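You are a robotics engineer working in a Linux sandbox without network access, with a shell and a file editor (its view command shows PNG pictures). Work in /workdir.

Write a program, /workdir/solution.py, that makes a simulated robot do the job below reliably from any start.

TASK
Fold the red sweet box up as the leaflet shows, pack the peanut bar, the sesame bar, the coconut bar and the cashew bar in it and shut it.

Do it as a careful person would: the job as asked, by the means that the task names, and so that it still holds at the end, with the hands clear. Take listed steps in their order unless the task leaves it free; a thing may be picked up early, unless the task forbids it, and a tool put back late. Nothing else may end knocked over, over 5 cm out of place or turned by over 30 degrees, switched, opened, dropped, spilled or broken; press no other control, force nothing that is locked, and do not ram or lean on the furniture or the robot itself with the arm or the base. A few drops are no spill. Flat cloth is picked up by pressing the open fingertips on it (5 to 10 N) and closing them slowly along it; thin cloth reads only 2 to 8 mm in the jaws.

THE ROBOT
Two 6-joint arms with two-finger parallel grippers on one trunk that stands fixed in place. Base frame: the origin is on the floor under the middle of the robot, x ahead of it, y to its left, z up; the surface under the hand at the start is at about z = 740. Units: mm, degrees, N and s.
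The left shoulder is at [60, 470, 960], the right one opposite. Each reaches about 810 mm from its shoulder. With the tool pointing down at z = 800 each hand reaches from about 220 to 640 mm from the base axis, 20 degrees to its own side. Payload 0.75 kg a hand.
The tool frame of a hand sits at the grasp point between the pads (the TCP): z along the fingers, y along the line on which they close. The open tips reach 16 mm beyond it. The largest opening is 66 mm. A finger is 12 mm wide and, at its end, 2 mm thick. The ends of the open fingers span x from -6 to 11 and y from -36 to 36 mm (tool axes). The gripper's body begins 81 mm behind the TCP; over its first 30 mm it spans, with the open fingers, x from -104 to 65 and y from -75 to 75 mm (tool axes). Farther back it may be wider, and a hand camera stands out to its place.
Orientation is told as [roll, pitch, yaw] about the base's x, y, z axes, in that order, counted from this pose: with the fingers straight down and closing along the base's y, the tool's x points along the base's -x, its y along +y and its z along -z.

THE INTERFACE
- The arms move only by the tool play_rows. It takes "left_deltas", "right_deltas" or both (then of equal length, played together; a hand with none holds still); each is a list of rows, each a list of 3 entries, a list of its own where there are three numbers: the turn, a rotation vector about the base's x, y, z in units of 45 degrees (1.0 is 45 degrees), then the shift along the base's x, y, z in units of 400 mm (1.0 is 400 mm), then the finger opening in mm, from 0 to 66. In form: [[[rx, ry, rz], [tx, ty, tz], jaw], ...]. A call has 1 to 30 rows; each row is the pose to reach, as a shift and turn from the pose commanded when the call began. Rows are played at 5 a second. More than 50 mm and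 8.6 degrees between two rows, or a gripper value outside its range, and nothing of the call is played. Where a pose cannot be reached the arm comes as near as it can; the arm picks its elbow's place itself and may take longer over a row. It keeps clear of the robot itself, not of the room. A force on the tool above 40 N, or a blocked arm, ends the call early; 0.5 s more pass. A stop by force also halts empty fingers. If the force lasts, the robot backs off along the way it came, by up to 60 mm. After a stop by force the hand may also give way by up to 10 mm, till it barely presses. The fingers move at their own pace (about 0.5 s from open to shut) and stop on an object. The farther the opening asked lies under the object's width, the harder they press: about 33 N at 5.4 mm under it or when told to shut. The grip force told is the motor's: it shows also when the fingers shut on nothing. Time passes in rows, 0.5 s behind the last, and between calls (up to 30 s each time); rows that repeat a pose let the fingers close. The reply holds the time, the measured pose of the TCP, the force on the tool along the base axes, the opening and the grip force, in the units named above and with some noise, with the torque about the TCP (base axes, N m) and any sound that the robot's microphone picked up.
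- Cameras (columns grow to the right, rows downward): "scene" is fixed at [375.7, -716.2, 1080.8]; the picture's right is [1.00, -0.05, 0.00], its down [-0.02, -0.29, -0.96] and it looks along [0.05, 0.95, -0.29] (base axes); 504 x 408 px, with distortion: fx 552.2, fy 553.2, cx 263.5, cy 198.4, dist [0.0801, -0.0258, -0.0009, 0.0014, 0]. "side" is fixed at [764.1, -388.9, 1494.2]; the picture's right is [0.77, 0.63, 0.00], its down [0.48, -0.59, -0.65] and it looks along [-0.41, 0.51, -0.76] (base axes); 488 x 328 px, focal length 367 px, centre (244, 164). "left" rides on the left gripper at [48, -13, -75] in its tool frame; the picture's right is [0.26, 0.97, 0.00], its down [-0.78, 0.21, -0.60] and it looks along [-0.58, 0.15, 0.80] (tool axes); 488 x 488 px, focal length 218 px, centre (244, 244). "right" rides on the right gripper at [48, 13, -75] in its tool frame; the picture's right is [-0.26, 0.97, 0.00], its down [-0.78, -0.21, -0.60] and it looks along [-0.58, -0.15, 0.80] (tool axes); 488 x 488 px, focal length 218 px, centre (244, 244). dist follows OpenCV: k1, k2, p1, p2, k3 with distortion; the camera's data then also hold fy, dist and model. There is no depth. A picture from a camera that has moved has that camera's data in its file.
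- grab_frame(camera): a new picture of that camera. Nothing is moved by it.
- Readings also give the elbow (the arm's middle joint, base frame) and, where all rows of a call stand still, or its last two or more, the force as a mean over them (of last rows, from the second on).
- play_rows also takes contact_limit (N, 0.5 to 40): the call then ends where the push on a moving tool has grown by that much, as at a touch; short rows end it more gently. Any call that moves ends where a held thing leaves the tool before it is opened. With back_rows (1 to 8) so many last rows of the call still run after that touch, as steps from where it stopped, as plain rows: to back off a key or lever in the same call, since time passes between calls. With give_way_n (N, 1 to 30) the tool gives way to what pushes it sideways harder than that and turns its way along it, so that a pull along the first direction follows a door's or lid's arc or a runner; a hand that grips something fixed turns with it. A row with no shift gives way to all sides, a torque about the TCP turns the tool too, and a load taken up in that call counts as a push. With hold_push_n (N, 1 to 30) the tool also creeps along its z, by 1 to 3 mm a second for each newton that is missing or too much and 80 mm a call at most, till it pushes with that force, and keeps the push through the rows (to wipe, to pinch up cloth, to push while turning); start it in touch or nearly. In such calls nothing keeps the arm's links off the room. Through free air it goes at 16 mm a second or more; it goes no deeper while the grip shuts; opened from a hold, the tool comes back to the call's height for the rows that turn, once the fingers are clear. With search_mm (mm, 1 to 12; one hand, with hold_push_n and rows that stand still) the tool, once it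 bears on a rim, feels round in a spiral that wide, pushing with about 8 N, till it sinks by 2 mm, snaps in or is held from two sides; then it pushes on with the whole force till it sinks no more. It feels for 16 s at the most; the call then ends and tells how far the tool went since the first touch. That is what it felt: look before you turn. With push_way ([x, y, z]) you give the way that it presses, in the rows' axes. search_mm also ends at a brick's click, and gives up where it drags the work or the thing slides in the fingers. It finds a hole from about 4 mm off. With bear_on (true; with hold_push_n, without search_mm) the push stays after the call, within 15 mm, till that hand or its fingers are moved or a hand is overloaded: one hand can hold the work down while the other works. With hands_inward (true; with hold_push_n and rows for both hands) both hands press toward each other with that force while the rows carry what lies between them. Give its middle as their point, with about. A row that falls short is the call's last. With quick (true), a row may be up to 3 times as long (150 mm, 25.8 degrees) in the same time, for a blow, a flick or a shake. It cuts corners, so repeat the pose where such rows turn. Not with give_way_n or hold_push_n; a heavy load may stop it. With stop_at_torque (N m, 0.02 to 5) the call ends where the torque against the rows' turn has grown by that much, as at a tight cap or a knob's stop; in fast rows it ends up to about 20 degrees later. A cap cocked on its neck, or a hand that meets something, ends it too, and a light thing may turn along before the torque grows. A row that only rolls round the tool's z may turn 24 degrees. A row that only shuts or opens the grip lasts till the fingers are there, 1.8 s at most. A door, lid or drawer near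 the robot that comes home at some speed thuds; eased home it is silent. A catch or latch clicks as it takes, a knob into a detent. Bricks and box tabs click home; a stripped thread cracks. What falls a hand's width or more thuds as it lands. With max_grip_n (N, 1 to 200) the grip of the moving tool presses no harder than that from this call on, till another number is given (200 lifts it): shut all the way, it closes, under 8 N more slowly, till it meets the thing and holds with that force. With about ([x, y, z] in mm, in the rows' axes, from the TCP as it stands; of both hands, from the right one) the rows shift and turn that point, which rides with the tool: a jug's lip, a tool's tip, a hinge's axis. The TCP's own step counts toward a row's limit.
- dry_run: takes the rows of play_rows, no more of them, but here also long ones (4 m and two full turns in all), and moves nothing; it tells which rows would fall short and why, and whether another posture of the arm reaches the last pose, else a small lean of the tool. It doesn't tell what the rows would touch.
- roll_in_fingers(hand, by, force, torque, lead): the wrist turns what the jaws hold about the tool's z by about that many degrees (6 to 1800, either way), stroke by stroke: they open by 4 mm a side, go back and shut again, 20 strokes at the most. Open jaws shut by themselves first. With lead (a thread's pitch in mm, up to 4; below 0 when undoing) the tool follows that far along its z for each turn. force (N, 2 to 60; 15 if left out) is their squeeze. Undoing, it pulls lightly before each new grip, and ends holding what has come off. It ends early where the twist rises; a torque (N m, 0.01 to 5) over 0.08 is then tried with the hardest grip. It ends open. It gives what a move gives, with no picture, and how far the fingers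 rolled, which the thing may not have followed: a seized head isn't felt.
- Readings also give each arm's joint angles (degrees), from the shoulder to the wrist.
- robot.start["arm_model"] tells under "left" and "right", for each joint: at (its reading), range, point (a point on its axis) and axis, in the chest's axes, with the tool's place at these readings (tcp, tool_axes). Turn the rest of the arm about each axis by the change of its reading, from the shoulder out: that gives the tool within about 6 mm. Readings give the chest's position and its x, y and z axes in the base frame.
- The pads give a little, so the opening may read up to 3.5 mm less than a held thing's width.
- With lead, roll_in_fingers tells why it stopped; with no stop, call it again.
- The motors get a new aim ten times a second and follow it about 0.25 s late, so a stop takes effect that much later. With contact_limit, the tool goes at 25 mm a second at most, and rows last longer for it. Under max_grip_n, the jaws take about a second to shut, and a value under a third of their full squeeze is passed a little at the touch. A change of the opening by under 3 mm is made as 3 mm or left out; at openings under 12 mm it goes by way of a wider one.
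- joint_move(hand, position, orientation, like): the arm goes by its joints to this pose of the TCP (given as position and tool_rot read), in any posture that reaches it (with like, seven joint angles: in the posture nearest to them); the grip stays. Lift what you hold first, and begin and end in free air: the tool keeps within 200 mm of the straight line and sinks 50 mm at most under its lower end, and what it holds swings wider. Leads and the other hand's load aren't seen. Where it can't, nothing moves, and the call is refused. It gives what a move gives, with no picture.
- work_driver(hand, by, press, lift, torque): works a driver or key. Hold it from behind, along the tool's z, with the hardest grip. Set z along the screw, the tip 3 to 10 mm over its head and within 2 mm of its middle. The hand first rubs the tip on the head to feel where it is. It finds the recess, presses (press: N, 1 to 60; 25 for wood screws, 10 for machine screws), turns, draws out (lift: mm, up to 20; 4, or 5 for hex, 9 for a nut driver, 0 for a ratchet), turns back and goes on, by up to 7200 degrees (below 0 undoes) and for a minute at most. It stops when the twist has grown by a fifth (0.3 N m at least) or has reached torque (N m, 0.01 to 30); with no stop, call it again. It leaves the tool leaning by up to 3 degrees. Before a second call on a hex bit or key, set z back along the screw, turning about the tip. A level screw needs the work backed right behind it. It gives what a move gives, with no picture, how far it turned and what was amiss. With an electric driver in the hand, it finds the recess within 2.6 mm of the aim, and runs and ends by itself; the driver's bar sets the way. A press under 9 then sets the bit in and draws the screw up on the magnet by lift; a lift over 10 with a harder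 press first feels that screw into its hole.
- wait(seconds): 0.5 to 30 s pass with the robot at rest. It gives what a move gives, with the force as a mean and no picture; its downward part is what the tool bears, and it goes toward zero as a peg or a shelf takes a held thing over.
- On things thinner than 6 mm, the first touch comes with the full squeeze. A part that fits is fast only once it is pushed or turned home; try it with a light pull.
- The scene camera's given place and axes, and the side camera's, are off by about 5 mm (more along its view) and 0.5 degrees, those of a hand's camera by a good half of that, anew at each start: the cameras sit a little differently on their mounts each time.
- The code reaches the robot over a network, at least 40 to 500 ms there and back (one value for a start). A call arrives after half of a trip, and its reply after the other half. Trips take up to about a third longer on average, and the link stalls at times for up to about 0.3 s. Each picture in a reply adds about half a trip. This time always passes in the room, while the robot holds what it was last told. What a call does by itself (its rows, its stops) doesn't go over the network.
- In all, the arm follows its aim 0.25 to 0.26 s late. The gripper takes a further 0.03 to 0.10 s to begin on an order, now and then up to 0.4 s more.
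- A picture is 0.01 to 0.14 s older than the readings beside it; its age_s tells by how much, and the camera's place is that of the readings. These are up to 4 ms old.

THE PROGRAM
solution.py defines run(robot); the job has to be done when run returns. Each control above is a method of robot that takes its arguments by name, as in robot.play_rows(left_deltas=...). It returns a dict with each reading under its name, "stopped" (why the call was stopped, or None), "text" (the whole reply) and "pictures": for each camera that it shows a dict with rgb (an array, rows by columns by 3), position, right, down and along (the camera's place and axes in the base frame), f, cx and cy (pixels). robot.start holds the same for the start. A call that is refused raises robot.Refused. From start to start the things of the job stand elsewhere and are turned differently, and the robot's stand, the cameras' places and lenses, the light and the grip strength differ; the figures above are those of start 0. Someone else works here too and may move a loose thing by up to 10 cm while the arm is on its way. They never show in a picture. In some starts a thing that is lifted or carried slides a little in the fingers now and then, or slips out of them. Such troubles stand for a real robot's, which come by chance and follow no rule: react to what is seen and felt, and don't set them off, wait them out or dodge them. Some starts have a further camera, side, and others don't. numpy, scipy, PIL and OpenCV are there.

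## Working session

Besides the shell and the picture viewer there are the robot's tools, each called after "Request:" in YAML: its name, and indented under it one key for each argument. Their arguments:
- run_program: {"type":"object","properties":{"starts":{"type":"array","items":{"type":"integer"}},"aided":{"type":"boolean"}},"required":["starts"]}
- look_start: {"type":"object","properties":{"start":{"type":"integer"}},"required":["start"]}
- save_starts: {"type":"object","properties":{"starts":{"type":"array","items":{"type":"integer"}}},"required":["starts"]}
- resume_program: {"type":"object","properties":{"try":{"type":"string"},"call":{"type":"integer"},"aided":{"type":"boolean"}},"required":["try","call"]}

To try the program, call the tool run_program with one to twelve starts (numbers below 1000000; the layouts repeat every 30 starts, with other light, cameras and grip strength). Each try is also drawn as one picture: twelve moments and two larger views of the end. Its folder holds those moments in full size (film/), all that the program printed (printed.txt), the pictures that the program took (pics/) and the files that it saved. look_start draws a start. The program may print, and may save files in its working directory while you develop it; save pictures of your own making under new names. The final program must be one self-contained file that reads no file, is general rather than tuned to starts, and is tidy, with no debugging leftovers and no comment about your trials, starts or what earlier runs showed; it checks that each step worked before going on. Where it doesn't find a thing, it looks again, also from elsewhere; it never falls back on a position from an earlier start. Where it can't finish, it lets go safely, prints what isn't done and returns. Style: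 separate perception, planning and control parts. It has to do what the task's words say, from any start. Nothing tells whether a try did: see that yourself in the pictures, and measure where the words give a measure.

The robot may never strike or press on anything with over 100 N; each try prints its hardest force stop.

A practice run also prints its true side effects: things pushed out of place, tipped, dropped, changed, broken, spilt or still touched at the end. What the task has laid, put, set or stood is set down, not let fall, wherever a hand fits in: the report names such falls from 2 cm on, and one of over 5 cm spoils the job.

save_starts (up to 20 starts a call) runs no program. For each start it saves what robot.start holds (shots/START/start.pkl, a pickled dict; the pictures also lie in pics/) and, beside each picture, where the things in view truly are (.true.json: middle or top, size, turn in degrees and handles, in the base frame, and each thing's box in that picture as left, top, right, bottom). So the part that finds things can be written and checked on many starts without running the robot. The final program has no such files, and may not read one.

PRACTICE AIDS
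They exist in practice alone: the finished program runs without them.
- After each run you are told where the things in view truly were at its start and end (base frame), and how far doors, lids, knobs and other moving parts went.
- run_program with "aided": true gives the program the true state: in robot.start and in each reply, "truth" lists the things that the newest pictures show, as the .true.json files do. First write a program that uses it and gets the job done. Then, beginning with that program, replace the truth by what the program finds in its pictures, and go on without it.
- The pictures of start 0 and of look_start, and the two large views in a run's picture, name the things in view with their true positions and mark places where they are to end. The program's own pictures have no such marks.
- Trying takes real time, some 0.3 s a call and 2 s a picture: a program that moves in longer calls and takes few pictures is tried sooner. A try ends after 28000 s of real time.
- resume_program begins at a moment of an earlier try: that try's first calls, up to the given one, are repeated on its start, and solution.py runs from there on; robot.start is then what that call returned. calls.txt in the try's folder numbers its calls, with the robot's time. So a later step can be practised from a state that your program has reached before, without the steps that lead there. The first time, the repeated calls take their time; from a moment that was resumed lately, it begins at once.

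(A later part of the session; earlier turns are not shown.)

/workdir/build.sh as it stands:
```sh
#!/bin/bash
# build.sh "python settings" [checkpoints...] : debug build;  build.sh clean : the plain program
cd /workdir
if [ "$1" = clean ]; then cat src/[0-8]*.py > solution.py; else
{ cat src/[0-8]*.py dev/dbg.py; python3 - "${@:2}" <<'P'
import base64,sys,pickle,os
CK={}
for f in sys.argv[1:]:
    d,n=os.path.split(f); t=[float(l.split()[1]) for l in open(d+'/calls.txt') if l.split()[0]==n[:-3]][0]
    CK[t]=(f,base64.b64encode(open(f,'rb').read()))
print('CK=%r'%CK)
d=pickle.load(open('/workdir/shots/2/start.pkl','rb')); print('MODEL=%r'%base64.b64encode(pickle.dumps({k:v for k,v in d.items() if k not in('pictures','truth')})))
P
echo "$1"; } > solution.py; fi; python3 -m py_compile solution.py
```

```bash
cd /workdir && awk '/=== 17 pack/{f=1} /shut_lid/{f=0} f' runs/068_start101/out.txt | sed -E 's/ (ls|rs|lfe|lbe|rfe|rbe|front|top|inner|lw|rw|flap):-?[0-9]+(\/[0-9]+!?)?//g' | cut -c1-230; cat runs/068_start101/printed.txt; echo; grep -n "force\|40 N" runs/068_start96/out.txt | cut -c1-200
```

```text
=== 17 pack n=524 t=1145 cpu=63
524 >> slide peanut bar
PRINT Trouble in slide: no hand can get at the peanut bar
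527 look m401  back:41/40 lid:5/7 box(336,-3,-82)/(339,-3,-82) pean?
527 >> slide cashew bar
    534 follow  l[-163  210   17] e[ 4 -5  1] p[ 0  0 -3] f[-11 -16  10] g0 lid:7 box(339,-3,-82)
   SLIDE cashew bar from [505.  192.8 740. ] by [20.  0.  0.] truly [508. 193. 748. 121.] [17. -5.  0. -1.] 0
544 look m437  back:41/40 lid:6/7 box(335,-3,-82)/(339,-3,-82) pean?
544 >> move_bar peanut bar
  !slip 552
PRINT Trouble in move_bar: the peanut bar slipped from the fingers
557 look m405  back:41/40 lid:5/7 box(335,-3,-82)/(339,-3,-82)
570 survey {'pean': (233, -414, 741, 46), 'sesa': (322, -357, 740, 95), 'coco': (247, 200, 740, 29), 'cash': (521, 188, 740, 120)}
   fallen pean [ 233 -414  750] y47 p0 r0 / [ 237 -414  748] y-133 t0
570 >> move_bar peanut bar
   573 hover right open 52.0 pean [ 232 -412  750] y47 p0 r0 / [ 237 -414  748] y-133 t0
    585 follow  r[  0 -61  11] e[-1  1  1] p[ 0  0 -2] f[ 1 -1  4] g34 back:40 box(339,-3,-82)
591 look m495  back:41/40 lid:6/7 box(336,-3,-82)/(339,-3,-82)
591 >> move_bar sesame bar
    607 follow  r[  4 -19   9] e[ 1  0 -1] p[ 0  0 -2] f[-1  1  5] g34 back:40 box(339,-3,-82)
613 look m462  back:42/40 lid:5/7 box(336,-3,-82)/(339,-3,-82)
613 >> move_bar coconut bar
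    630 follow  l[ 0 62 11] e[0 0 2] p[ 0  0 -2] f[-13  -6   6] g34 back:40 box(339,-3,-82)
636 look m488  back:42/40 lid:5/7 box(335,-3,-82)/(339,-3,-82)
636 >> move_bar cashew bar
    651 follow  l[ 2 22 10] e[1 1 0] p[ 0  0 -2] f[-7 -2  5] g34 back:40 box(339,-3,-82)
657 look m486  back:42/40 lid:5/7 box(335,-4,-82)/(339,-3,-82)

155:  !call 538 stopped in row 8 (right hand): the force on the tool passed its limit at 40 N (the reading []
```

```bash
cd /workdir && sed -n 148,166p runs/068_start96/out.txt | sed -E 's/ (ls|rs|lfe|lbe|rfe|rbe|front|top|inner):-?[0-9]+(\/[0-9]+!?)?//g' | cut -c1-230; python3 dev/cl.py 068_start96 535 541 2>&1 | cut -c1-220; python3 dev/cl.py 068_start101 547 554 abs | cut -c1-220
```

```text
    521 follow  r[ 127 -107  110] e[-1 -2 -1] p[0 0 0] f[-11  11 -10] g2 back:46 lid:4 flap:-1 rw:67 box(340,-8,-84)
526 look m278  back:46/46 lid:3 flap:3/-1 lw:102 rw:73/67 box(339,-6,-84)/(340,-7,-84) coco? cash?
=== 15 double_wing right n=526 t=1248 cpu=59
526 >> double_wing right 0
    532 drive3  r[122 -92 106] e[-3 -2  0] p[0 5 0] f[  1 -11   0] g32 back:48 lid:8 flap:-1 rw:114 box(340,-7,-84)
    536 drive4  r[129 -74 105] e[0 6 2] p[0 0 0] f[ 2 -2  2] g21 back:44 lid:7 rw:138 box(341,-8,-83)
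  !slip 537
  !call 538 stopped in row 8 (right hand): the force on the tool passed its limit at 40 N (the reading []
    540 drive4  r[134 -75  98] e[ 1  0 -1] p[ 0 -2  0] f[-3 10 -6] g14 back:43 lid:6 rw:147 box(341,-8,-84)
  !slip 541
    546 drive6  r[135 -75  95] e[-2 -2 -1] p[0 1 0] f[ 1 -7 -5] g10 back:44 lid:7 rw:155 box(341,-8,-84)
    547 dwell  r[134 -73  97] e[-3  0  1] p[0 1 0] f[ 0 -2 -4] g10 back:45 lid:7 rw:155 box(342,-9,-83)
    548 follow  r[ 124 -100  106] e[ 1  1 -1] p[0 0 0] f[-4  7 -5] g39 back:46 lid:7 flap:1 rw:91 box(342,-9,-83)
553 look m273  back:47/46 lid:5/7 flap:2/1 lw:102/95! rw:93/91 box(341,-5,-83)/(342,-9,-83) coco? cash?
=== 16 fold_flap  n=553 t=1308 cpu=62
553 >> fold_flap 0
    565 follow  r[166 -29 114] e[-1  0  0] p[0 0 0] f[11 -6  2] g2 lid:9 flap:102 lw:95 rw:91 box(340,-7,-83)
    566 dwell  r[166 -29 114] e[-1  0  0] p[0 0 0] f[ 7 -4  3] g2 lid:9 flap:103 lw:95 rw:91 box(340,-7,-83)
    567 follow  r[168 -29 123] e[ 1  0 -2] p[0 0 0] f[-10  11  -3] g2 lid:9 flap:60 rw:91 box(340,-7,-83)
535  l [10. 46.  3.] tilt27 cmd[-3. -4. -8.] f[ 3.  1. 17.] g0 r*[140. -80.  96.] tilt42 cmd[-5.  6. 12.] f[ 3. -5.  3.] g21 
536  l [10. 46.  3.] tilt27 cmd[-3. -4. -8.] f[ 2.  1. 17.] g0 r*[140. -80.  96.] tilt42 cmd[-7.  1. 11.] f[ 2. -2.  3.] g21 
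537  l [10. 46.  4.] tilt27 cmd[-3. -3. -8.] f[-3. -2.  2.] g0 r*[139. -83.  94.] tilt41 cmd[-7.  1. 11.] f[ 1.  0. -2.] g14 stopped in row 3 (left hand): the held thing left the tool; 
538  l*[13. 47.  6.] tilt27 cmd[ -8.  -8. -24.] f[2. 0. 1.] g0 r [139. -83.  94.] tilt41 cmd[-6.  6. 16.] f[ 0. -0. -0.] g14 stopped in row 8 (right hand): the force on the tool passed 
539  l*[12. 47.  3.] tilt27 cmd[-11. -11. -25.] f[ 0.  1. 33.] g0 r [139. -83.  94.] tilt41 cmd[-6.  6. 16.] f[-1.  1. -2.] g14 
540  l [11. 47.  3.] tilt27 cmd[-11. -11. -25.] f[ 1.  1. 33.] g0 r*[142. -84.  92.] tilt41 cmd[-9.  0. 18.] f[-4. 11. -6.] g14 
541  l [12. 47.  4.] tilt27 cmd[-11. -11. -27.] f[-3. -3.  3.] g0 r*[143. -86.  89.] tilt41 cmd[-7.  1. 12.] f[-1. -1.  2.] g11 stopped in row 3 (left hand): the held thing left the tool; 
548  l [329. 201. 186.] tilt28 cmd[ 6. -5. 16.] f[-0. -0.  1.] g66 r*[ 225. -423.    5.] tilt24 cmd[ 3.  0. 12.] f[ 6.  2. -6.] g52 
549  l [329. 201. 186.] tilt28 cmd[ 6. -5. 16.] f[-1.  0.  1.] g66 r*[ 225. -425.    8.] tilt24 cmd[ 3.  1. 11.] f[ 3. -0. -2.] g52 
550  l [329. 201. 186.] tilt28 cmd[ 6. -5. 16.] f[-0.  0. -1.] g66 r*[ 224. -425.    8.] tilt24 cmd[ 3.  1. 12.] f[3. 1. 0.] g34 
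551  l [329. 201. 186.] tilt28 cmd[ 6. -5. 16.] f[-1. -0. -0.] g66 r*[ 224. -424.   32.] tilt24 cmd[ 4.  1. 12.] f[ 1.  1. -2.] g34 
552  l [329. 201. 186.] tilt28 cmd[ 6. -5. 16.] f[-1. -0.  1.] g66 r*[ 275. -396.  174.] tilt23 cmd[-14. 399. -93.] f[-0.  1. -0.] g9 stopped in row 6 (left hand): the held thing left the tool; 
554  l [330. 201. 186.] tilt28 cmd[ 6. -5. 16.] f[1. 1. 0.] g66 r*[ 331. -277.  183.] tilt30 cmd[ 4.  2. 17.] f[ 3.  0. -1.] g66 
```

```bash
cd /workdir && ./build.sh clean && cp solution.py dev/solution_069.py && rm -rf dev/src_v10 && cp -r src dev/src_v10 && wc -l solution.py && python3 -m pyflakes solution.py 2>&1 | head
```

```text
2517 solution.py
python3.13: No module named pyflakes
```

Request:
run_program:
  starts: [102,103,104,105,106,108,109,110,111,112,113,114]

```text
start 102: the program ran to its end; ended at 1324 s after 684 calls; force stops 0; side effects: none; picture: runs/069_start102/film.png
truly, at the start (base frame, mm): red sweet box middle [353.0, 50.0, 741.0], turned -106.0 degrees; peanut bar middle [467.0, 269.0, 748.0], turned -23.0 degrees; red sweet box inside top [355.0, 50.0, 743.0], turned -106.0 degrees; sesame bar middle [563.0, 250.0, 748.0], turned 79.0 degrees; coconut bar middle [259.0, -171.0, 748.0], turned -124.0 degrees; cashew bar middle [601.0, -224.0, 748.0], turned -32.0 degrees; red sweet box left front ear middle [305.0, 191.0, 741.0], turned to -0.0 degrees (shut 90.0, open 0.0); red sweet box left side middle [387.0, 168.0, 741.0], turned to 0.0 degrees (shut 90.0, open 0.0); red sweet box left back ear middle [466.0, 144.0, 741.0], turned to 0.0 degrees (shut 90.0, open 0.0); red sweet box front wall middle [273.0, 73.0, 741.0], turned to -0.0 degrees (shut 90.0, open 0.0); red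 sweet box wall top middle [250.0, 80.0, 741.0], turned to -0.0 degrees (shut 90.0, open 0.0); red sweet box inner wall middle [228.0, 86.0, 741.0], turned to -0.0 degrees (shut 90.0, open 0.0); red sweet box right side middle [319.0, -67.0, 741.0], turned to 0.0 degrees (shut 90.0, open 0.0); red sweet box right front ear middle [238.0, -43.0, 741.0], turned to -0.0 degrees (shut 90.0, open 0.0); red sweet box back wall middle [433.0, 27.0, 741.0], turned to -0.0 degrees (shut 90.0, open 0.0); red sweet box left lid wing middle [541.0, 112.0, 741.0], turned to 0.0 degrees (shut 90.0, open 0.0)
truly, at the end (base frame, mm): red sweet box middle [337.0, 0.0, 741.0], turned -7.0 degrees; peanut bar middle [271.0, 12.0, 751.0], turned -96.0 degrees; red sweet box inside top [337.0, 2.0, 743.0], turned -7.0 degrees; sesame bar middle [312.0, 1.0, 751.0], turned 83.0 degrees; coconut bar middle [403.0, -8.0, 751.0], turned 83.0 degrees; cashew bar middle [360.0, 4.0, 751.0], turned 83.0 degrees; red sweet box wall top middle [330.0, -59.0, 783.0], turned to 89.9 degrees (shut 90.0, open 0.0); red sweet box front wall middle [329.0, -63.0, 762.0], turned to 89.3 degrees (shut 90.0, open 0.0); red sweet box back wall middle [344.0, 63.0, 762.0], turned to 87.1 degrees (shut 90.0, open 0.0); red sweet box inner wall middle [330.0, -55.0, 762.0], turned to 89.2 degrees (shut 90.0, open 0.0); red sweet box left back ear middle [266.0, 68.0, 762.0], turned to 89.3 degrees (shut 90.0, open 0.0); red sweet box lid flap middle [331.0, -51.0, 763.0], turned to 84.7 degrees (shut 90.0, open 0.0); red sweet box left front ear middle [254.0, -50.0, 762.0], turned to 89.5 degrees (shut 90.0, open 0.0); red sweet box right back ear middle [422.0, 50.0, 762.0], turned to 89.3 degrees (shut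 90.0, open 0.0); red sweet box lid middle [338.0, 7.0, 781.0], turned to 94.7 degrees (shut 90.0, open 0.0); red sweet box left lid wing middle [243.0, 16.0, 766.0], turned to 97.7 degrees (shut 90.0, open 0.0)
truly, parts that move: red sweet box left front ear turns from 90 (shut) to 0 (open) degrees: -0 at the start, -46.5 to 135.9 on the way, 89.5 at the end; red sweet box left side turns from 90 (shut) to 0 (open) degrees: 0 at the start, 0 to 151 on the way, 89.5 at the end; red sweet box left back ear turns from 90 (shut) to 0 (open) degrees: 0 at the start, -46.4 to 136.6 on the way, 89.3 at the end; red sweet box front wall turns from 90 (shut) to 0 (open) degrees: -0 at the start, -0.1 to 90.7 on the way, 89.3 at the end; red sweet box wall top turns from 90 (shut) to 0 (open) degrees: -0 at the start, -0 to 94.1 on the way, 89.9 at the end; red sweet box inner wall turns from 90 (shut) to 0 (open) degrees: -0 at the start, -0 to 128.1 on the way, 89.2 at the end; red sweet box right side turns from 90 (shut) to 0 (open) degrees: 0 at the start, 0 to 145.3 on the way, 89.3 at the end; red sweet box right front ear turns from 90 (shut) to 0 (open) degrees: -0 at the start, -25.9 to 136 on the way, 89.5 at the end
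The box is folded, packed and shut.

start 103: the program ran to its end; ended at 1395 s after 715 calls; force stops 0; side effects: none; picture: runs/069_start103/film.png
truly, at the start (base frame, mm): red sweet box middle [322.0, 28.0, 741.0], turned -119.0 degrees; peanut bar middle [273.0, 272.0, 748.0], turned -132.0 degrees; red sweet box inside top [324.0, 27.0, 743.0], turned -119.0 degrees; sesame bar middle [438.0, 254.0, 748.0], turned 137.0 degrees; coconut bar middle [405.0, -242.0, 748.0], turned 150.0 degrees; cashew bar middle [490.0, -215.0, 748.0], turned -82.0 degrees; red sweet box right back ear middle [334.0, -119.0, 741.0], turned to 0.0 degrees (shut 90.0, open 0.0); red sweet box left front ear middle [308.0, 176.0, 741.0], turned to -0.0 degrees (shut 90.0, open 0.0); red sweet box left side middle [382.0, 135.0, 741.0], turned to 0.0 degrees (shut 90.0, open 0.0); red sweet box right side middle [262.0, -78.0, 741.0], turned to 0.0 degrees (shut 90.0, open 0.0); red sweet box right lid wing middle [410.0, -150.0, 741.0], turned to 0.0 degrees (shut 90.0, open 0.0); red sweet box back wall middle [395.0, -13.0, 741.0], turned to -0.0 degrees (shut 90.0, open 0.0); red sweet box lid middle [463.0, -51.0, 741.0], turned to -0.0 degrees (shut 90.0, open 0.0); red sweet box left back ear middle [454.0, 94.0, 741.0], turned to 0.0 degrees (shut 90.0, open 0.0); red sweet box right front ear middle [188.0, -37.0, 741.0], turned to -0.0 degrees (shut 90.0, open 0.0); red sweet box front wall middle [250.0, 69.0, 741.0], turned to -0.0 degrees (shut 90.0, open 0.0)
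truly, at the end (base frame, mm): red sweet box middle [337.0, -3.0, 741.0], turned -8.0 degrees; peanut bar middle [271.0, 10.0, 751.0], turned -97.0 degrees; red sweet box inside top [337.0, -2.0, 743.0], turned -8.0 degrees; sesame bar middle [311.0, 7.0, 751.0], turned 77.0 degrees; coconut bar middle [405.0, -10.0, 751.0], turned 85.0 degrees; cashew bar middle [357.0, -6.0, 751.0], turned -98.0 degrees; red sweet box wall top middle [329.0, -62.0, 783.0], turned to 89.6 degrees (shut 90.0, open 0.0); red sweet box back wall middle [346.0, 60.0, 762.0], turned to 87.0 degrees (shut 90.0, open 0.0); red sweet box front wall middle [328.0, -65.0, 762.0], turned to 89.3 degrees (shut 90.0, open 0.0); red sweet box left back ear middle [268.0, 67.0, 762.0], turned to 89.3 degrees (shut 90.0, open 0.0); red sweet box inner wall middle [329.0, -58.0, 762.0], turned to 89.4 degrees (shut 90.0, open 0.0); red sweet box lid flap middle [330.0, -54.0, 765.0], turned to 85.7 degrees (shut 90.0, open 0.0); red sweet box right front ear middle [404.0, -73.0, 762.0], turned to 89.5 degrees (shut 90.0, open 0.0); red sweet box left front ear middle [253.0, -51.0, 762.0], turned to 89.5 degrees (shut 90.0, open 0.0); red sweet box right back ear middle [423.0, 45.0, 762.0], turned to 89.4 degrees (shut 90.0, open 0.0); red sweet box lid middle [338.0, 4.0, 782.0], turned to 93.6 degrees (shut 90.0, open 0.0)
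truly, parts that move: red sweet box right back ear turns from 90 (shut) to 0 (open) degrees: 0 at the start, -20.3 to 135.5 on the way, 89.4 at the end; red sweet box left front ear turns from 90 (shut) to 0 (open) degrees: -0 at the start, -46.1 to 136.3 on the way, 89.5 at the end; red sweet box left side turns from 90 (shut) to 0 (open) degrees: 0 at the start, 0 to 150.9 on the way, 89.1 at the end; red sweet box right side turns from 90 (shut) to 0 (open) degrees: 0 at the start, 0 to 143.2 on the way, 89.1 at the end; red sweet box right lid wing turns from 90 (shut) to 0 (open) degrees: 0 at the start, 0 to 159.9 on the way, 89.7 at the end; red sweet box back wall turns from 90 (shut) to 0 (open) degrees: -0 at the start, -0.2 to 90.7 on the way, 87 at the end; red sweet box lid turns from 90 (shut) to 0 (open) degrees: -0 at the start, -0 to 93.6 on the way, 93.6 at the end; red sweet box left back ear turns from 90 (shut) to 0 (open) degrees: 0 at the start, -46 to 136.2 on the way, 89.3 at the end
The box is folded, packed and shut.

start 104: the program ran to its end; ended at 1526 s after 716 calls; force stops 0; side effects: none; picture: runs/069_start104/film.png
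truly, at the start (base frame, mm): red sweet box middle [292.0, -32.0, 741.0], turned -82.0 degrees; peanut bar middle [351.0, 216.0, 748.0], turned 150.0 degrees; red sweet box inside top [293.0, -32.0, 743.0], turned -82.0 degrees; sesame bar middle [505.0, 206.0, 748.0], turned 44.0 degrees; coconut bar middle [394.0, -333.0, 748.0], turned -15.0 degrees; cashew bar middle [296.0, -227.0, 748.0], turned -158.0 degrees; red sweet box left back ear middle [357.0, 99.0, 741.0], turned to 0.0 degrees (shut 90.0, open 0.0); red sweet box left side middle [275.0, 89.0, 741.0], turned to 0.0 degrees (shut 90.0, open 0.0); red sweet box left lid wing middle [439.0, 101.0, 741.0], turned to 0.0 degrees (shut 90.0, open 0.0); red sweet box back wall middle [374.0, -21.0, 741.0], turned to -0.0 degrees (shut 90.0, open 0.0); red sweet box lid middle [451.0, -11.0, 741.0], turned to -0.0 degrees (shut 90.0, open 0.0); red sweet box left front ear middle [191.0, 77.0, 741.0], turned to 0.0 degrees (shut 90.0, open 0.0); red sweet box front wall middle [209.0, -44.0, 741.0], turned to -0.0 degrees (shut 90.0, open 0.0); red sweet box right side middle [308.0, -154.0, 741.0], turned to 0.0 degrees (shut 90.0, open 0.0); red sweet box wall top middle [185.0, -47.0, 741.0], turned to -0.0 degrees (shut 90.0, open 0.0); red sweet box lid flap middle [524.0, -1.0, 741.0], turned to 0.0 degrees (shut 90.0, open 0.0)
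truly, at the end (base frame, mm): red sweet box middle [336.0, -2.0, 741.0], turned -172.0 degrees; peanut bar middle [407.0, 6.0, 751.0], turned -86.0 degrees; red sweet box inside top [336.0, -3.0, 743.0], turned -172.0 degrees; sesame bar middle [365.0, 5.0, 751.0], turned -75.0 degrees; coconut bar middle [268.0, -13.0, 751.0], turned 94.0 degrees; cashew bar middle [316.0, -9.0, 751.0], turned 98.0 degrees; red sweet box wall top middle [328.0, 57.0, 783.0], turned to 88.8 degrees (shut 90.0, open 0.0); red sweet box front wall middle [328.0, 61.0, 762.0], turned to 89.3 degrees (shut 90.0, open 0.0); red sweet box back wall middle [345.0, -65.0, 762.0], turned to 87.1 degrees (shut 90.0, open 0.0); red sweet box inner wall middle [329.0, 54.0, 763.0], turned to 90.2 degrees (shut 90.0, open 0.0); red sweet box right back ear middle [267.0, -71.0, 762.0], turned to 89.3 degrees (shut 90.0, open 0.0); red sweet box left front ear middle [403.0, 68.0, 762.0], turned to 89.5 degrees (shut 90.0, open 0.0); red sweet box lid flap middle [329.0, 49.0, 761.0], turned to 84.1 degrees (shut 90.0, open 0.0); red sweet box right front ear middle [253.0, 47.0, 762.0], turned to 89.5 degrees (shut 90.0, open 0.0); red sweet box left back ear middle [422.0, -50.0, 762.0], turned to 89.4 degrees (shut 90.0, open 0.0); red sweet box lid middle [337.0, -9.0, 780.0], turned to 95.3 degrees (shut 90.0, open 0.0)
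truly, parts that move: red sweet box left back ear turns from 90 (shut) to 0 (open) degrees: 0 at the start, -27.9 to 136.1 on the way, 89.4 at the end; red sweet box left side turns from 90 (shut) to 0 (open) degrees: 0 at the start, 0 to 146.3 on the way, 89.5 at the end; red sweet box left lid wing turns from 90 (shut) to 0 (open) degrees: 0 at the start, -0.3 to 161.7 on the way, 95.6 at the end; red sweet box back wall turns from 90 (shut) to 0 (open) degrees: -0 at the start, -0.2 to 90.7 on the way, 87.1 at the end; red sweet box lid turns from 90 (shut) to 0 (open) degrees: -0 at the start, -0 to 95.3 on the way, 95.3 at the end; red sweet box left front ear turns from 90 (shut) to 0 (open) degrees: 0 at the start, -27.9 to 136.8 on the way, 89.5 at the end; red sweet box front wall turns from 90 (shut) to 0 (open) degrees: -0 at the start, -0.1 to 90.7 on the way, 89.3 at the end; red sweet box right side turns from 90 (shut) to 0 (open) degrees: 0 at the start, 0 to 148 on the way, 90.5 at the end
The box is folded, packed and shut.

start 105: the program ran to its end; ended at 1432 s after 669 calls; force stops 0; side effects: none; picture: runs/069_start105/film.png
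truly, at the start (base frame, mm): red sweet box middle [316.0, 74.0, 742.0], turned -78.0 degrees; peanut bar middle [336.0, 349.0, 748.0], turned -173.0 degrees; red sweet box inside top [317.0, 74.0, 743.0], turned -78.0 degrees; sesame bar middle [290.0, 230.0, 750.0], turned 8.0 degrees; coconut bar middle [233.0, -205.0, 748.0], turned -91.0 degrees; cashew bar middle [518.0, -223.0, 748.0], turned 142.0 degrees; red sweet box left lid wing middle [452.0, 218.0, 741.0], turned to 0.0 degrees (shut 90.0, open 0.0); red sweet box left back ear middle [371.0, 210.0, 742.0], turned to 0.0 degrees (shut 90.0, open 0.0); red sweet box left side middle [290.0, 193.0, 741.0], turned to -0.0 degrees (shut 90.0, open 0.0); red sweet box right front ear middle [258.0, -63.0, 742.0], turned to -0.0 degrees (shut 90.0, open 0.0); red sweet box right side middle [341.0, -46.0, 742.0], turned to 0.0 degrees (shut 90.0, open 0.0); red sweet box lid middle [473.0, 107.0, 741.0], turned to -0.0 degrees (shut 90.0, open 0.0); red sweet box back wall middle [397.0, 91.0, 741.0], turned to 0.0 degrees (shut 90.0, open 0.0); yellow dumpling middle [386.0, 462.0, 759.0], turned 123.0 degrees; yellow dumpling middle [443.0, 463.0, 759.0], turned 42.0 degrees; red sweet box lid flap middle [545.0, 123.0, 741.0], turned to -0.0 degrees (shut 90.0, open 0.0)
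truly, at the end (base frame, mm): red sweet box middle [340.0, -2.0, 741.0], turned -8.0 degrees; peanut bar middle [270.0, 4.0, 751.0], turned 85.0 degrees; red sweet box inside top [340.0, 0.0, 743.0], turned -8.0 degrees; sesame bar middle [310.0, 7.0, 751.0], turned -101.0 degrees; coconut bar middle [408.0, -6.0, 751.0], turned -95.0 degrees; cashew bar middle [359.0, 0.0, 751.0], turned -98.0 degrees; red sweet box wall top middle [331.0, -61.0, 783.0], turned to 88.9 degrees (shut 90.0, open 0.0); red sweet box front wall middle [331.0, -64.0, 762.0], turned to 89.3 degrees (shut 90.0, open 0.0); red sweet box back wall middle [348.0, 61.0, 762.0], turned to 87.0 degrees (shut 90.0, open 0.0); red sweet box inner wall middle [332.0, -57.0, 763.0], turned to 90.1 degrees (shut 90.0, open 0.0); red sweet box lid flap middle [333.0, -53.0, 764.0], turned to 85.2 degrees (shut 90.0, open 0.0); red sweet box right front ear middle [407.0, -71.0, 762.0], turned to 89.5 degrees (shut 90.0, open 0.0); red sweet box left back ear middle [271.0, 68.0, 762.0], turned to 89.3 degrees (shut 90.0, open 0.0); red sweet box left front ear middle [257.0, -50.0, 762.0], turned to 89.5 degrees (shut 90.0, open 0.0); red sweet box right back ear middle [425.0, 46.0, 762.0], turned to 89.4 degrees (shut 90.0, open 0.0); red sweet box lid middle [341.0, 5.0, 781.0], turned to 94.3 degrees (shut 90.0, open 0.0)
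truly, parts that move: red sweet box left lid wing turns from 90 (shut) to 0 (open) degrees: 0 at the start, 0 to 164.8 on the way, 96.2 at the end; red sweet box left back ear turns from 90 (shut) to 0 (open) degrees: 0 at the start, -24 to 136.3 on the way, 89.3 at the end; red sweet box left side turns from 90 (shut) to 0 (open) degrees: -0 at the start, -0 to 144.6 on the way, 90.5 at the end; red sweet box right front ear turns from 90 (shut) to 0 (open) degrees: -0 at the start, -36.5 to 136 on the way, 89.5 at the end; red sweet box right side turns from 90 (shut) to 0 (open) degrees: 0 at the start, 0 to 148.5 on the way, 89.2 at the end; red sweet box lid turns from 90 (shut) to 0 (open) degrees: -0 at the start, -8 to 94.3 on the way, 94.3 at the end; red sweet box back wall turns from 90 (shut) to 0 (open) degrees: 0 at the start, -0.2 to 90.7 on the way, 87 at the end; red sweet box lid flap turns from 90 (shut) to 0 (open) degrees: -0 at the start, -22 to 106.5 on the way, 85.2 at the end
The box is folded, packed and shut.

start 106: the program ran to its end; ended at 1642 s after 687 calls; force stops 0; side effects: none; picture: runs/069_start106/film.png
truly, at the start (base frame, mm): red sweet box middle [354.0, 118.0, 741.0], turned -117.0 degrees; peanut bar middle [350.0, 354.0, 748.0], turned -126.0 degrees; red sweet box inside top [356.0, 118.0, 743.0], turned -117.0 degrees; sesame bar middle [484.0, 291.0, 748.0], turned -177.0 degrees; coconut bar middle [344.0, -213.0, 748.0], turned 170.0 degrees; cashew bar middle [346.0, -130.0, 748.0], turned -176.0 degrees; red sweet box right back ear middle [373.0, -28.0, 741.0], turned to 0.0 degrees (shut 90.0, open 0.0); red sweet box right side middle [299.0, 9.0, 741.0], turned to 0.0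 degrees (shut 90.0, open 0.0); red sweet box right lid wing middle [450.0, -55.0, 741.0], turned to 0.0 degrees (shut 90.0, open 0.0); red sweet box left front ear middle [333.0, 265.0, 741.0], turned to -0.0 degrees (shut 90.0, open 0.0); red sweet box left side middle [409.0, 227.0, 741.0], turned to 0.0 degrees (shut 90.0, open 0.0); red sweet box right front ear middle [224.0, 47.0, 741.0], turned to -0.0 degrees (shut 90.0, open 0.0); red sweet box back wall middle [429.0, 81.0, 741.0], turned to -0.0 degrees (shut 90.0, open 0.0); red sweet box front wall middle [280.0, 156.0, 741.0], turned to -0.0 degrees (shut 90.0, open 0.0); red sweet box wall top middle [258.0, 166.0, 741.0], turned to -0.0 degrees (shut 90.0, open 0.0); red sweet box inner wall middle [237.0, 177.0, 741.0], turned to 0.0 degrees (shut 90.0, open 0.0)
truly, at the end (base frame, mm): red sweet box middle [341.0, -4.0, 741.0], turned -8.0 degrees; peanut bar middle [269.0, 11.0, 751.0], turned -100.0 degrees; red sweet box inside top [341.0, -2.0, 743.0], turned -8.0 degrees; sesame bar middle [318.0, 4.0, 751.0], turned 81.0 degrees; coconut bar middle [412.0, -12.0, 751.0], turned 83.0 degrees; cashew bar middle [363.0, -4.0, 751.0], turned -98.0 degrees; red sweet box wall top middle [332.0, -63.0, 783.0], turned to 89.1 degrees (shut 90.0, open 0.0); red sweet box front wall middle [331.0, -66.0, 762.0], turned to 89.3 degrees (shut 90.0, open 0.0); red sweet box back wall middle [350.0, 59.0, 762.0], turned to 87.1 degrees (shut 90.0, open 0.0); red sweet box inner wall middle [332.0, -59.0, 763.0], turned to 89.9 degrees (shut 90.0, open 0.0); red sweet box left back ear middle [272.0, 67.0, 762.0], turned to 89.3 degrees (shut 90.0, open 0.0); red sweet box right front ear middle [407.0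, -74.0, 762.0], turned to 89.5 degrees (shut 90.0, open 0.0); red sweet box lid flap middle [333.0, -54.0, 763.0], turned to 84.8 degrees (shut 90.0, open 0.0); red sweet box left front ear middle [257.0, -51.0, 762.0], turned to 89.5 degrees (shut 90.0, open 0.0); red sweet box right back ear middle [427.0, 44.0, 762.0], turned to 89.3 degrees (shut 90.0, open 0.0); red sweet box lid middle [342.0, 3.0, 781.0], turned to 94.6 degrees (shut 90.0, open 0.0)
truly, parts that move: red sweet box right back ear turns from 90 (shut) to 0 (open) degrees: 0 at the start, -26.3 to 134.8 on the way, 89.3 at the end; red sweet box right side turns from 90 (shut) to 0 (open) degrees: 0 at the start, 0 to 145.4 on the way, 89.4 at the end; red sweet box right lid wing turns from 90 (shut) to 0 (open) degrees: 0 at the start, -0.1 to 161.9 on the way, 94.1 at the end; red sweet box left front ear turns from 90 (shut) to 0 (open) degrees: -0 at the start, -40.9 to 135.9 on the way, 89.5 at the end; red sweet box left side turns from 90 (shut) to 0 (open) degrees: 0 at the start, 0 to 149.5 on the way, 89.8 at the end; red sweet box right front ear turns from 90 (shut) to 0 (open) degrees: -0 at the start, -26.3 to 135.7 on the way, 89.5 at the end; red sweet box back wall turns from 90 (shut) to 0 (open) degrees: -0 at the start, -0.2 to 90.7 on the way, 87.1 at the end; red sweet box front wall turns from 90 (shut) to 0 (open) degrees: -0 at the start, -0.1 to 90.7 on the way, 89.3 at the end
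The box is folded, packed and shut.

start 108: the program ran to its end; ended at 1317 s after 678 calls; force stops 0; side effects: none; picture: runs/069_start108/film.png
truly, at the start (base frame, mm): red sweet box middle [378.0, 71.0, 742.0], turned -105.0 degrees; peanut bar middle [356.0, 250.0, 750.0], turned 42.0 degrees; red sweet box inside top [379.0, 71.0, 743.0], turned -105.0 degrees; sesame bar middle [327.0, 336.0, 748.0], turned -171.0 degrees; coconut bar middle [567.0, -181.0, 748.0], turned 64.0 degrees; cashew bar middle [423.0, -250.0, 748.0], turned 42.0 degrees; red sweet box left side middle [410.0, 189.0, 741.0], turned to -0.0 degrees (shut 90.0, open 0.0); red sweet box left front ear middle [328.0, 211.0, 741.0], turned to 0.0 degrees (shut 90.0, open 0.0); red sweet box left back ear middle [489.0, 167.0, 742.0], turned to 0.0 degrees (shut 90.0, open 0.0); red sweet box right side middle [345.0, -47.0, 742.0], turned to 0.0 degrees (shut 90.0, open 0.0); red sweet box right back ear middle [425.0, -68.0, 742.0], turned to 0.0 degrees (shut 90.0, open 0.0); red sweet box right front ear middle [263.0, -24.0, 741.0], turned to 0.0 degrees (shut 90.0, open 0.0); red sweet box left lid wing middle [565.0, 136.0, 742.0], turned to 0.0 degrees (shut 90.0, open 0.0); red sweet box front wall middle [297.0, 93.0, 742.0], turned to 0.0 degrees (shut 90.0, open 0.0); yellow dumpling middle [436.0, 462.0, 759.0], turned 123.0 degrees; white dumpling middle [378.0, 464.0, 759.0], turned 52.0 degrees
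truly, at the end (base frame, mm): red sweet box middle [339.0, 0.0, 741.0], turned -8.0 degrees; peanut bar middle [273.0, 13.0, 751.0], turned -97.0 degrees; red sweet box inside top [339.0, 2.0, 743.0], turned -8.0 degrees; sesame bar middle [311.0, 7.0, 751.0], turned 78.0 degrees; cashew bar middle [359.0, -1.0, 751.0], turned 83.0 degrees; red sweet box wall top middle [331.0, -59.0, 783.0], turned to 87.9 degrees (shut 90.0, open 0.0); red sweet box front wall middle [331.0, -62.0, 762.0], turned to 89.2 degrees (shut 90.0, open 0.0); red sweet box back wall middle [348.0, 63.0, 762.0], turned to 86.9 degrees (shut 90.0, open 0.0); red sweet box inner wall middle [332.0, -55.0, 763.0], turned to 91.1 degrees (shut 90.0, open 0.0); red sweet box left back ear middle [269.0, 69.0, 762.0], turned to 89.3 degrees (shut 90.0, open 0.0); red sweet box lid flap middle [332.0, -51.0, 766.0], turned to 86.0 degrees (shut 90.0, open 0.0); red sweet box left front ear middle [256.0, -49.0, 762.0], turned to 89.5 degrees (shut 90.0, open 0.0); red sweet box right back ear middle [425.0, 49.0, 762.0], turned to 89.3 degrees (shut 90.0, open 0.0); red sweet box lid middle [340.0, 7.0, 782.0], turned to 93.3 degrees (shut 90.0, open 0.0); red sweet box left lid wing middle [244.0, 17.0, 767.0], turned to 91.9 degrees (shut 90.0, open 0.0); red sweet box left side middle [238.0, 13.0, 762.0], turned to 89.2 degrees (shut 90.0, open 0.0)
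truly, parts that move: red sweet box left side turns from 90 (shut) to 0 (open) degrees: -0 at the start, -0 to 147.7 on the way, 89.2 at the end; red sweet box left front ear turns from 90 (shut) to 0 (open) degrees: 0 at the start, -33.2 to 136 on the way, 89.5 at the end; red sweet box left back ear turns from 90 (shut) to 0 (open) degrees: 0 at the start, -33.1 to 136.6 on the way, 89.3 at the end; red sweet box right side turns from 90 (shut) to 0 (open) degrees: 0 at the start, 0 to 147.2 on the way, 89 at the end; red sweet box right back ear turns from 90 (shut) to 0 (open) degrees: 0 at the start, -30.8 to 135.7 on the way, 89.3 at the end; red sweet box right front ear turns from 90 (shut) to 0 (open) degrees: 0 at the start, -30.8 to 135.8 on the way, 89.5 at the end; red sweet box left lid wing turns from 90 (shut) to 0 (open) degrees: 0 at the start, -0.1 to 165.2 on the way, 91.9 at the end; red sweet box front wall turns from 90 (shut) to 0 (open) degrees: 0 at the start, -0.1 to 90.7 on the way, 89.2 at the end
The box is folded, packed and shut.

start 109: the program ran to its end; ended at 1357 s after 668 calls; force stops 0; side effects: none; picture: runs/069_start109/film.png
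truly, at the start (base frame, mm): red sweet box middle [346.0, 94.0, 741.0], turned -103.0 degrees; peanut bar middle [307.0, 366.0, 748.0], turned -149.0 degrees; red sweet box inside top [348.0, 94.0, 743.0], turned -103.0 degrees; sesame bar middle [524.0, 387.0, 748.0], turned 27.0 degrees; coconut bar middle [266.0, -166.0, 748.0], turned 133.0 degrees; cashew bar middle [385.0, -153.0, 748.0], turned -150.0 degrees; red sweet box right side middle [318.0, -24.0, 741.0], turned to 0.0 degrees (shut 90.0, open 0.0); red sweet box right back ear middle [399.0, -43.0, 741.0], turned to 0.0 degrees (shut 90.0, open 0.0); red sweet box right front ear middle [236.0, -5.0, 741.0], turned to -0.0 degrees (shut 90.0, open 0.0); red sweet box right lid wing middle [480.0, -52.0, 741.0], turned to 0.0 degrees (shut 90.0, open 0.0); red sweet box back wall middle [427.0, 75.0, 741.0], turned to -0.0 degrees (shut 90.0, open 0.0); red sweet box front wall middle [265.0, 114.0, 741.0], turned to -0.0 degrees (shut 90.0, open 0.0); red sweet box lid middle [503.0, 58.0, 741.0], turned to -0.0 degrees (shut 90.0, open 0.0); red sweet box wall top middle [242.0, 119.0, 741.0], turned to -0.0 degrees (shut 90.0, open 0.0); red sweet box left side middle [374.0, 213.0, 741.0], turned to 0.0 degrees (shut 90.0, open 0.0); red sweet box inner wall middle [219.0, 124.0, 741.0], turned to 0.0 degrees (shut 90.0, open 0.0)
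truly, at the end (base frame, mm): red sweet box middle [338.0, -3.0, 741.0], turned -6.0 degrees; peanut bar middle [268.0, 3.0, 751.0], turned -92.0 degrees; red sweet box inside top [338.0, -2.0, 743.0], turned -6.0 degrees; sesame bar middle [314.0, 3.0, 751.0], turned -99.0 degrees; coconut bar middle [405.0, -8.0, 751.0], turned 85.0 degrees; cashew bar middle [359.0, -3.0, 751.0], turned -96.0 degrees; red sweet box wall top middle [332.0, -62.0, 783.0], turned to 88.2 degrees (shut 90.0, open 0.0); red sweet box front wall middle [331.0, -66.0, 762.0], turned to 89.2 degrees (shut 90.0, open 0.0); red sweet box back wall middle [345.0, 60.0, 762.0], turned to 88.5 degrees (shut 90.0, open 0.0); red sweet box inner wall middle [332.0, -59.0, 763.0], turned to 90.8 degrees (shut 90.0, open 0.0); red sweet box lid flap middle [333.0, -55.0, 764.0], turned to 87.1 degrees (shut 90.0, open 0.0); red sweet box left back ear middle [267.0, 64.0, 762.0], turned to 89.4 degrees (shut 90.0, open 0.0); red sweet box right front ear middle [407.0, -71.0, 762.0], turned to 89.5 degrees (shut 90.0, open 0.0); red sweet box left front ear middle [256.0, -54.0, 762.0], turned to 89.5 degrees (shut 90.0, open 0.0); red sweet box right back ear middle [423.0, 47.0, 762.0], turned to 89.4 degrees (shut 90.0, open 0.0); red sweet box lid middle [339.0, 3.0, 781.0], turned to 92.7 degrees (shut 90.0, open 0.0)
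truly, parts that move: red sweet box right side turns from 90 (shut) to 0 (open) degrees: 0 at the start, 0 to 145.9 on the way, 89.1 at the end; red sweet box right back ear turns from 90 (shut) to 0 (open) degrees: 0 at the start, -27.7 to 136 on the way, 89.4 at the end; red sweet box right front ear turns from 90 (shut) to 0 (open) degrees: -0 at the start, -27.7 to 136.1 on the way, 89.5 at the end; red sweet box right lid wing turns from 90 (shut) to 0 (open) degrees: 0 at the start, -0.1 to 160.6 on the way, 95.4 at the end; red sweet box back wall turns from 90 (shut) to 0 (open) degrees: -0 at the start, -0.1 to 90.7 on the way, 88.5 at the end; red sweet box front wall turns from 90 (shut) to 0 (open) degrees: -0 at the start, -0.1 to 90.7 on the way, 89.2 at the end; red sweet box lid turns from 90 (shut) to 0 (open) degrees: -0 at the start, -0 to 92.7 on the way, 92.7 at the end; red sweet box wall top turns from 90 (shut) to 0 (open) degrees: -0 at the start, -0 to 93.8 on the way, 88.2 at the end
The box is folded, packed and shut.

start 110: the program ran to its end; ended at 1506 s after 684 calls; force stops 0; side effects: none; picture: runs/069_start110/film.png
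truly, at the start (base frame, mm): red sweet box middle [349.0, -66.0, 741.0], turned -91.0 degrees; peanut bar middle [324.0, 150.0, 748.0], turned 127.0 degrees; red sweet box inside top [351.0, -66.0, 743.0], turned -91.0 degrees; sesame bar middle [482.0, 142.0, 748.0], turned 12.0 degrees; coconut bar middle [248.0, -299.0, 748.0], turned 162.0 degrees; cashew bar middle [486.0, -267.0, 748.0], turned -126.0 degrees; red sweet box left side middle [352.0, 56.0, 741.0], turned to 0.0 degrees (shut 90.0, open 0.0); red sweet box left front ear middle [267.0, 58.0, 741.0], turned to -0.0 degrees (shut 90.0, open 0.0); red sweet box left back ear middle [435.0, 54.0, 741.0], turned to 0.0 degrees (shut 90.0, open 0.0); red sweet box front wall middle [266.0, -64.0, 741.0], turned to -0.0 degrees (shut 90.0, open 0.0); red sweet box right side middle [346.0, -188.0, 741.0], turned to 0.0 degrees (shut 90.0, open 0.0); red sweet box back wall middle [433.0, -68.0, 741.0], turned to -0.0 degrees (shut 90.0, open 0.0); red sweet box right back ear middle [429.0, -190.0, 741.0], turned to 0.0 degrees (shut 90.0, open 0.0); red sweet box wall top middle [242.0, -63.0, 741.0], turned to -0.0 degrees (shut 90.0, open 0.0); red sweet box left lid wing middle [516.0, 42.0, 741.0], turned to 0.0 degrees (shut 90.0, open 0.0); red sweet box inner wall middle [219.0, -63.0, 741.0], turned to 0.0 degrees (shut 90.0, open 0.0)
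truly, at the end (base frame, mm): red sweet box middle [335.0, -3.0, 741.0], turned -172.0 degrees; peanut bar middle [400.0, 5.0, 751.0], turned -84.0 degrees; red sweet box inside top [335.0, -5.0, 743.0], turned -172.0 degrees; sesame bar middle [362.0, -2.0, 751.0], turned -83.0 degrees; coconut bar middle [274.0, -17.0, 751.0], turned 97.0 degrees; cashew bar middle [316.0, -8.0, 751.0], turned -83.0 degrees; red sweet box wall top middle [327.0, 56.0, 783.0], turned to 89.2 degrees (shut 90.0, open 0.0); red sweet box front wall middle [327.0, 59.0, 762.0], turned to 89.2 degrees (shut 90.0, open 0.0); red sweet box back wall middle [343.0, -66.0, 762.0], turned to 87.0 degrees (shut 90.0, open 0.0); white dumpling middle [328.0, 364.0, 759.0], turned 52.0 degrees; red sweet box inner wall middle [328.0, 52.0, 763.0], turned to 89.8 degrees (shut 90.0, open 0.0); red sweet box right back ear middle [265.0, -72.0, 762.0], turned to 89.3 degrees (shut 90.0, open 0.0); red sweet box left front ear middle [403.0, 66.0, 762.0], turned to 89.5 degrees (shut 90.0, open 0.0); red sweet box lid flap middle [328.0, 48.0, 763.0], turned to 85.1 degrees (shut 90.0, open 0.0); yellow dumpling middle [386.0, 362.0, 759.0], turned 123.0 degrees; white dumpling middle [270.0, 362.0, 759.0], turned -51.0 degrees
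truly, parts that move: red sweet box left side turns from 90 (shut) to 0 (open) degrees: 0 at the start, 0 to 148.5 on the way, 89.3 at the end; red sweet box left front ear turns from 90 (shut) to 0 (open) degrees: -0 at the start, -36.6 to 135.8 on the way, 89.5 at the end; red sweet box left back ear turns from 90 (shut) to 0 (open) degrees: 0 at the start, -36.5 to 135.6 on the way, 89.3 at the end; red sweet box front wall turns from 90 (shut) to 0 (open) degrees: -0 at the start, -0.1 to 90.7 on the way, 89.2 at the end; red sweet box right side turns from 90 (shut) to 0 (open) degrees: 0 at the start, 0 to 147.3 on the way, 89.3 at the end; red sweet box back wall turns from 90 (shut) to 0 (open) degrees: -0 at the start, -0.2 to 90.7 on the way, 87 at the end; red sweet box right back ear turns from 90 (shut) to 0 (open) degrees: 0 at the start, -31.3 to 136.3 on the way, 89.3 at the end; red sweet box wall top turns from 90 (shut) to 0 (open) degrees: -0 at the start, -0 to 93.9 on the way, 89.2 at the end
The box is folded, packed and shut.

start 111: the program ran to its end; ended at 1556 s after 743 calls; force stops 2, the hardest at 42 N; side effects: none; picture: runs/069_start111/film.png
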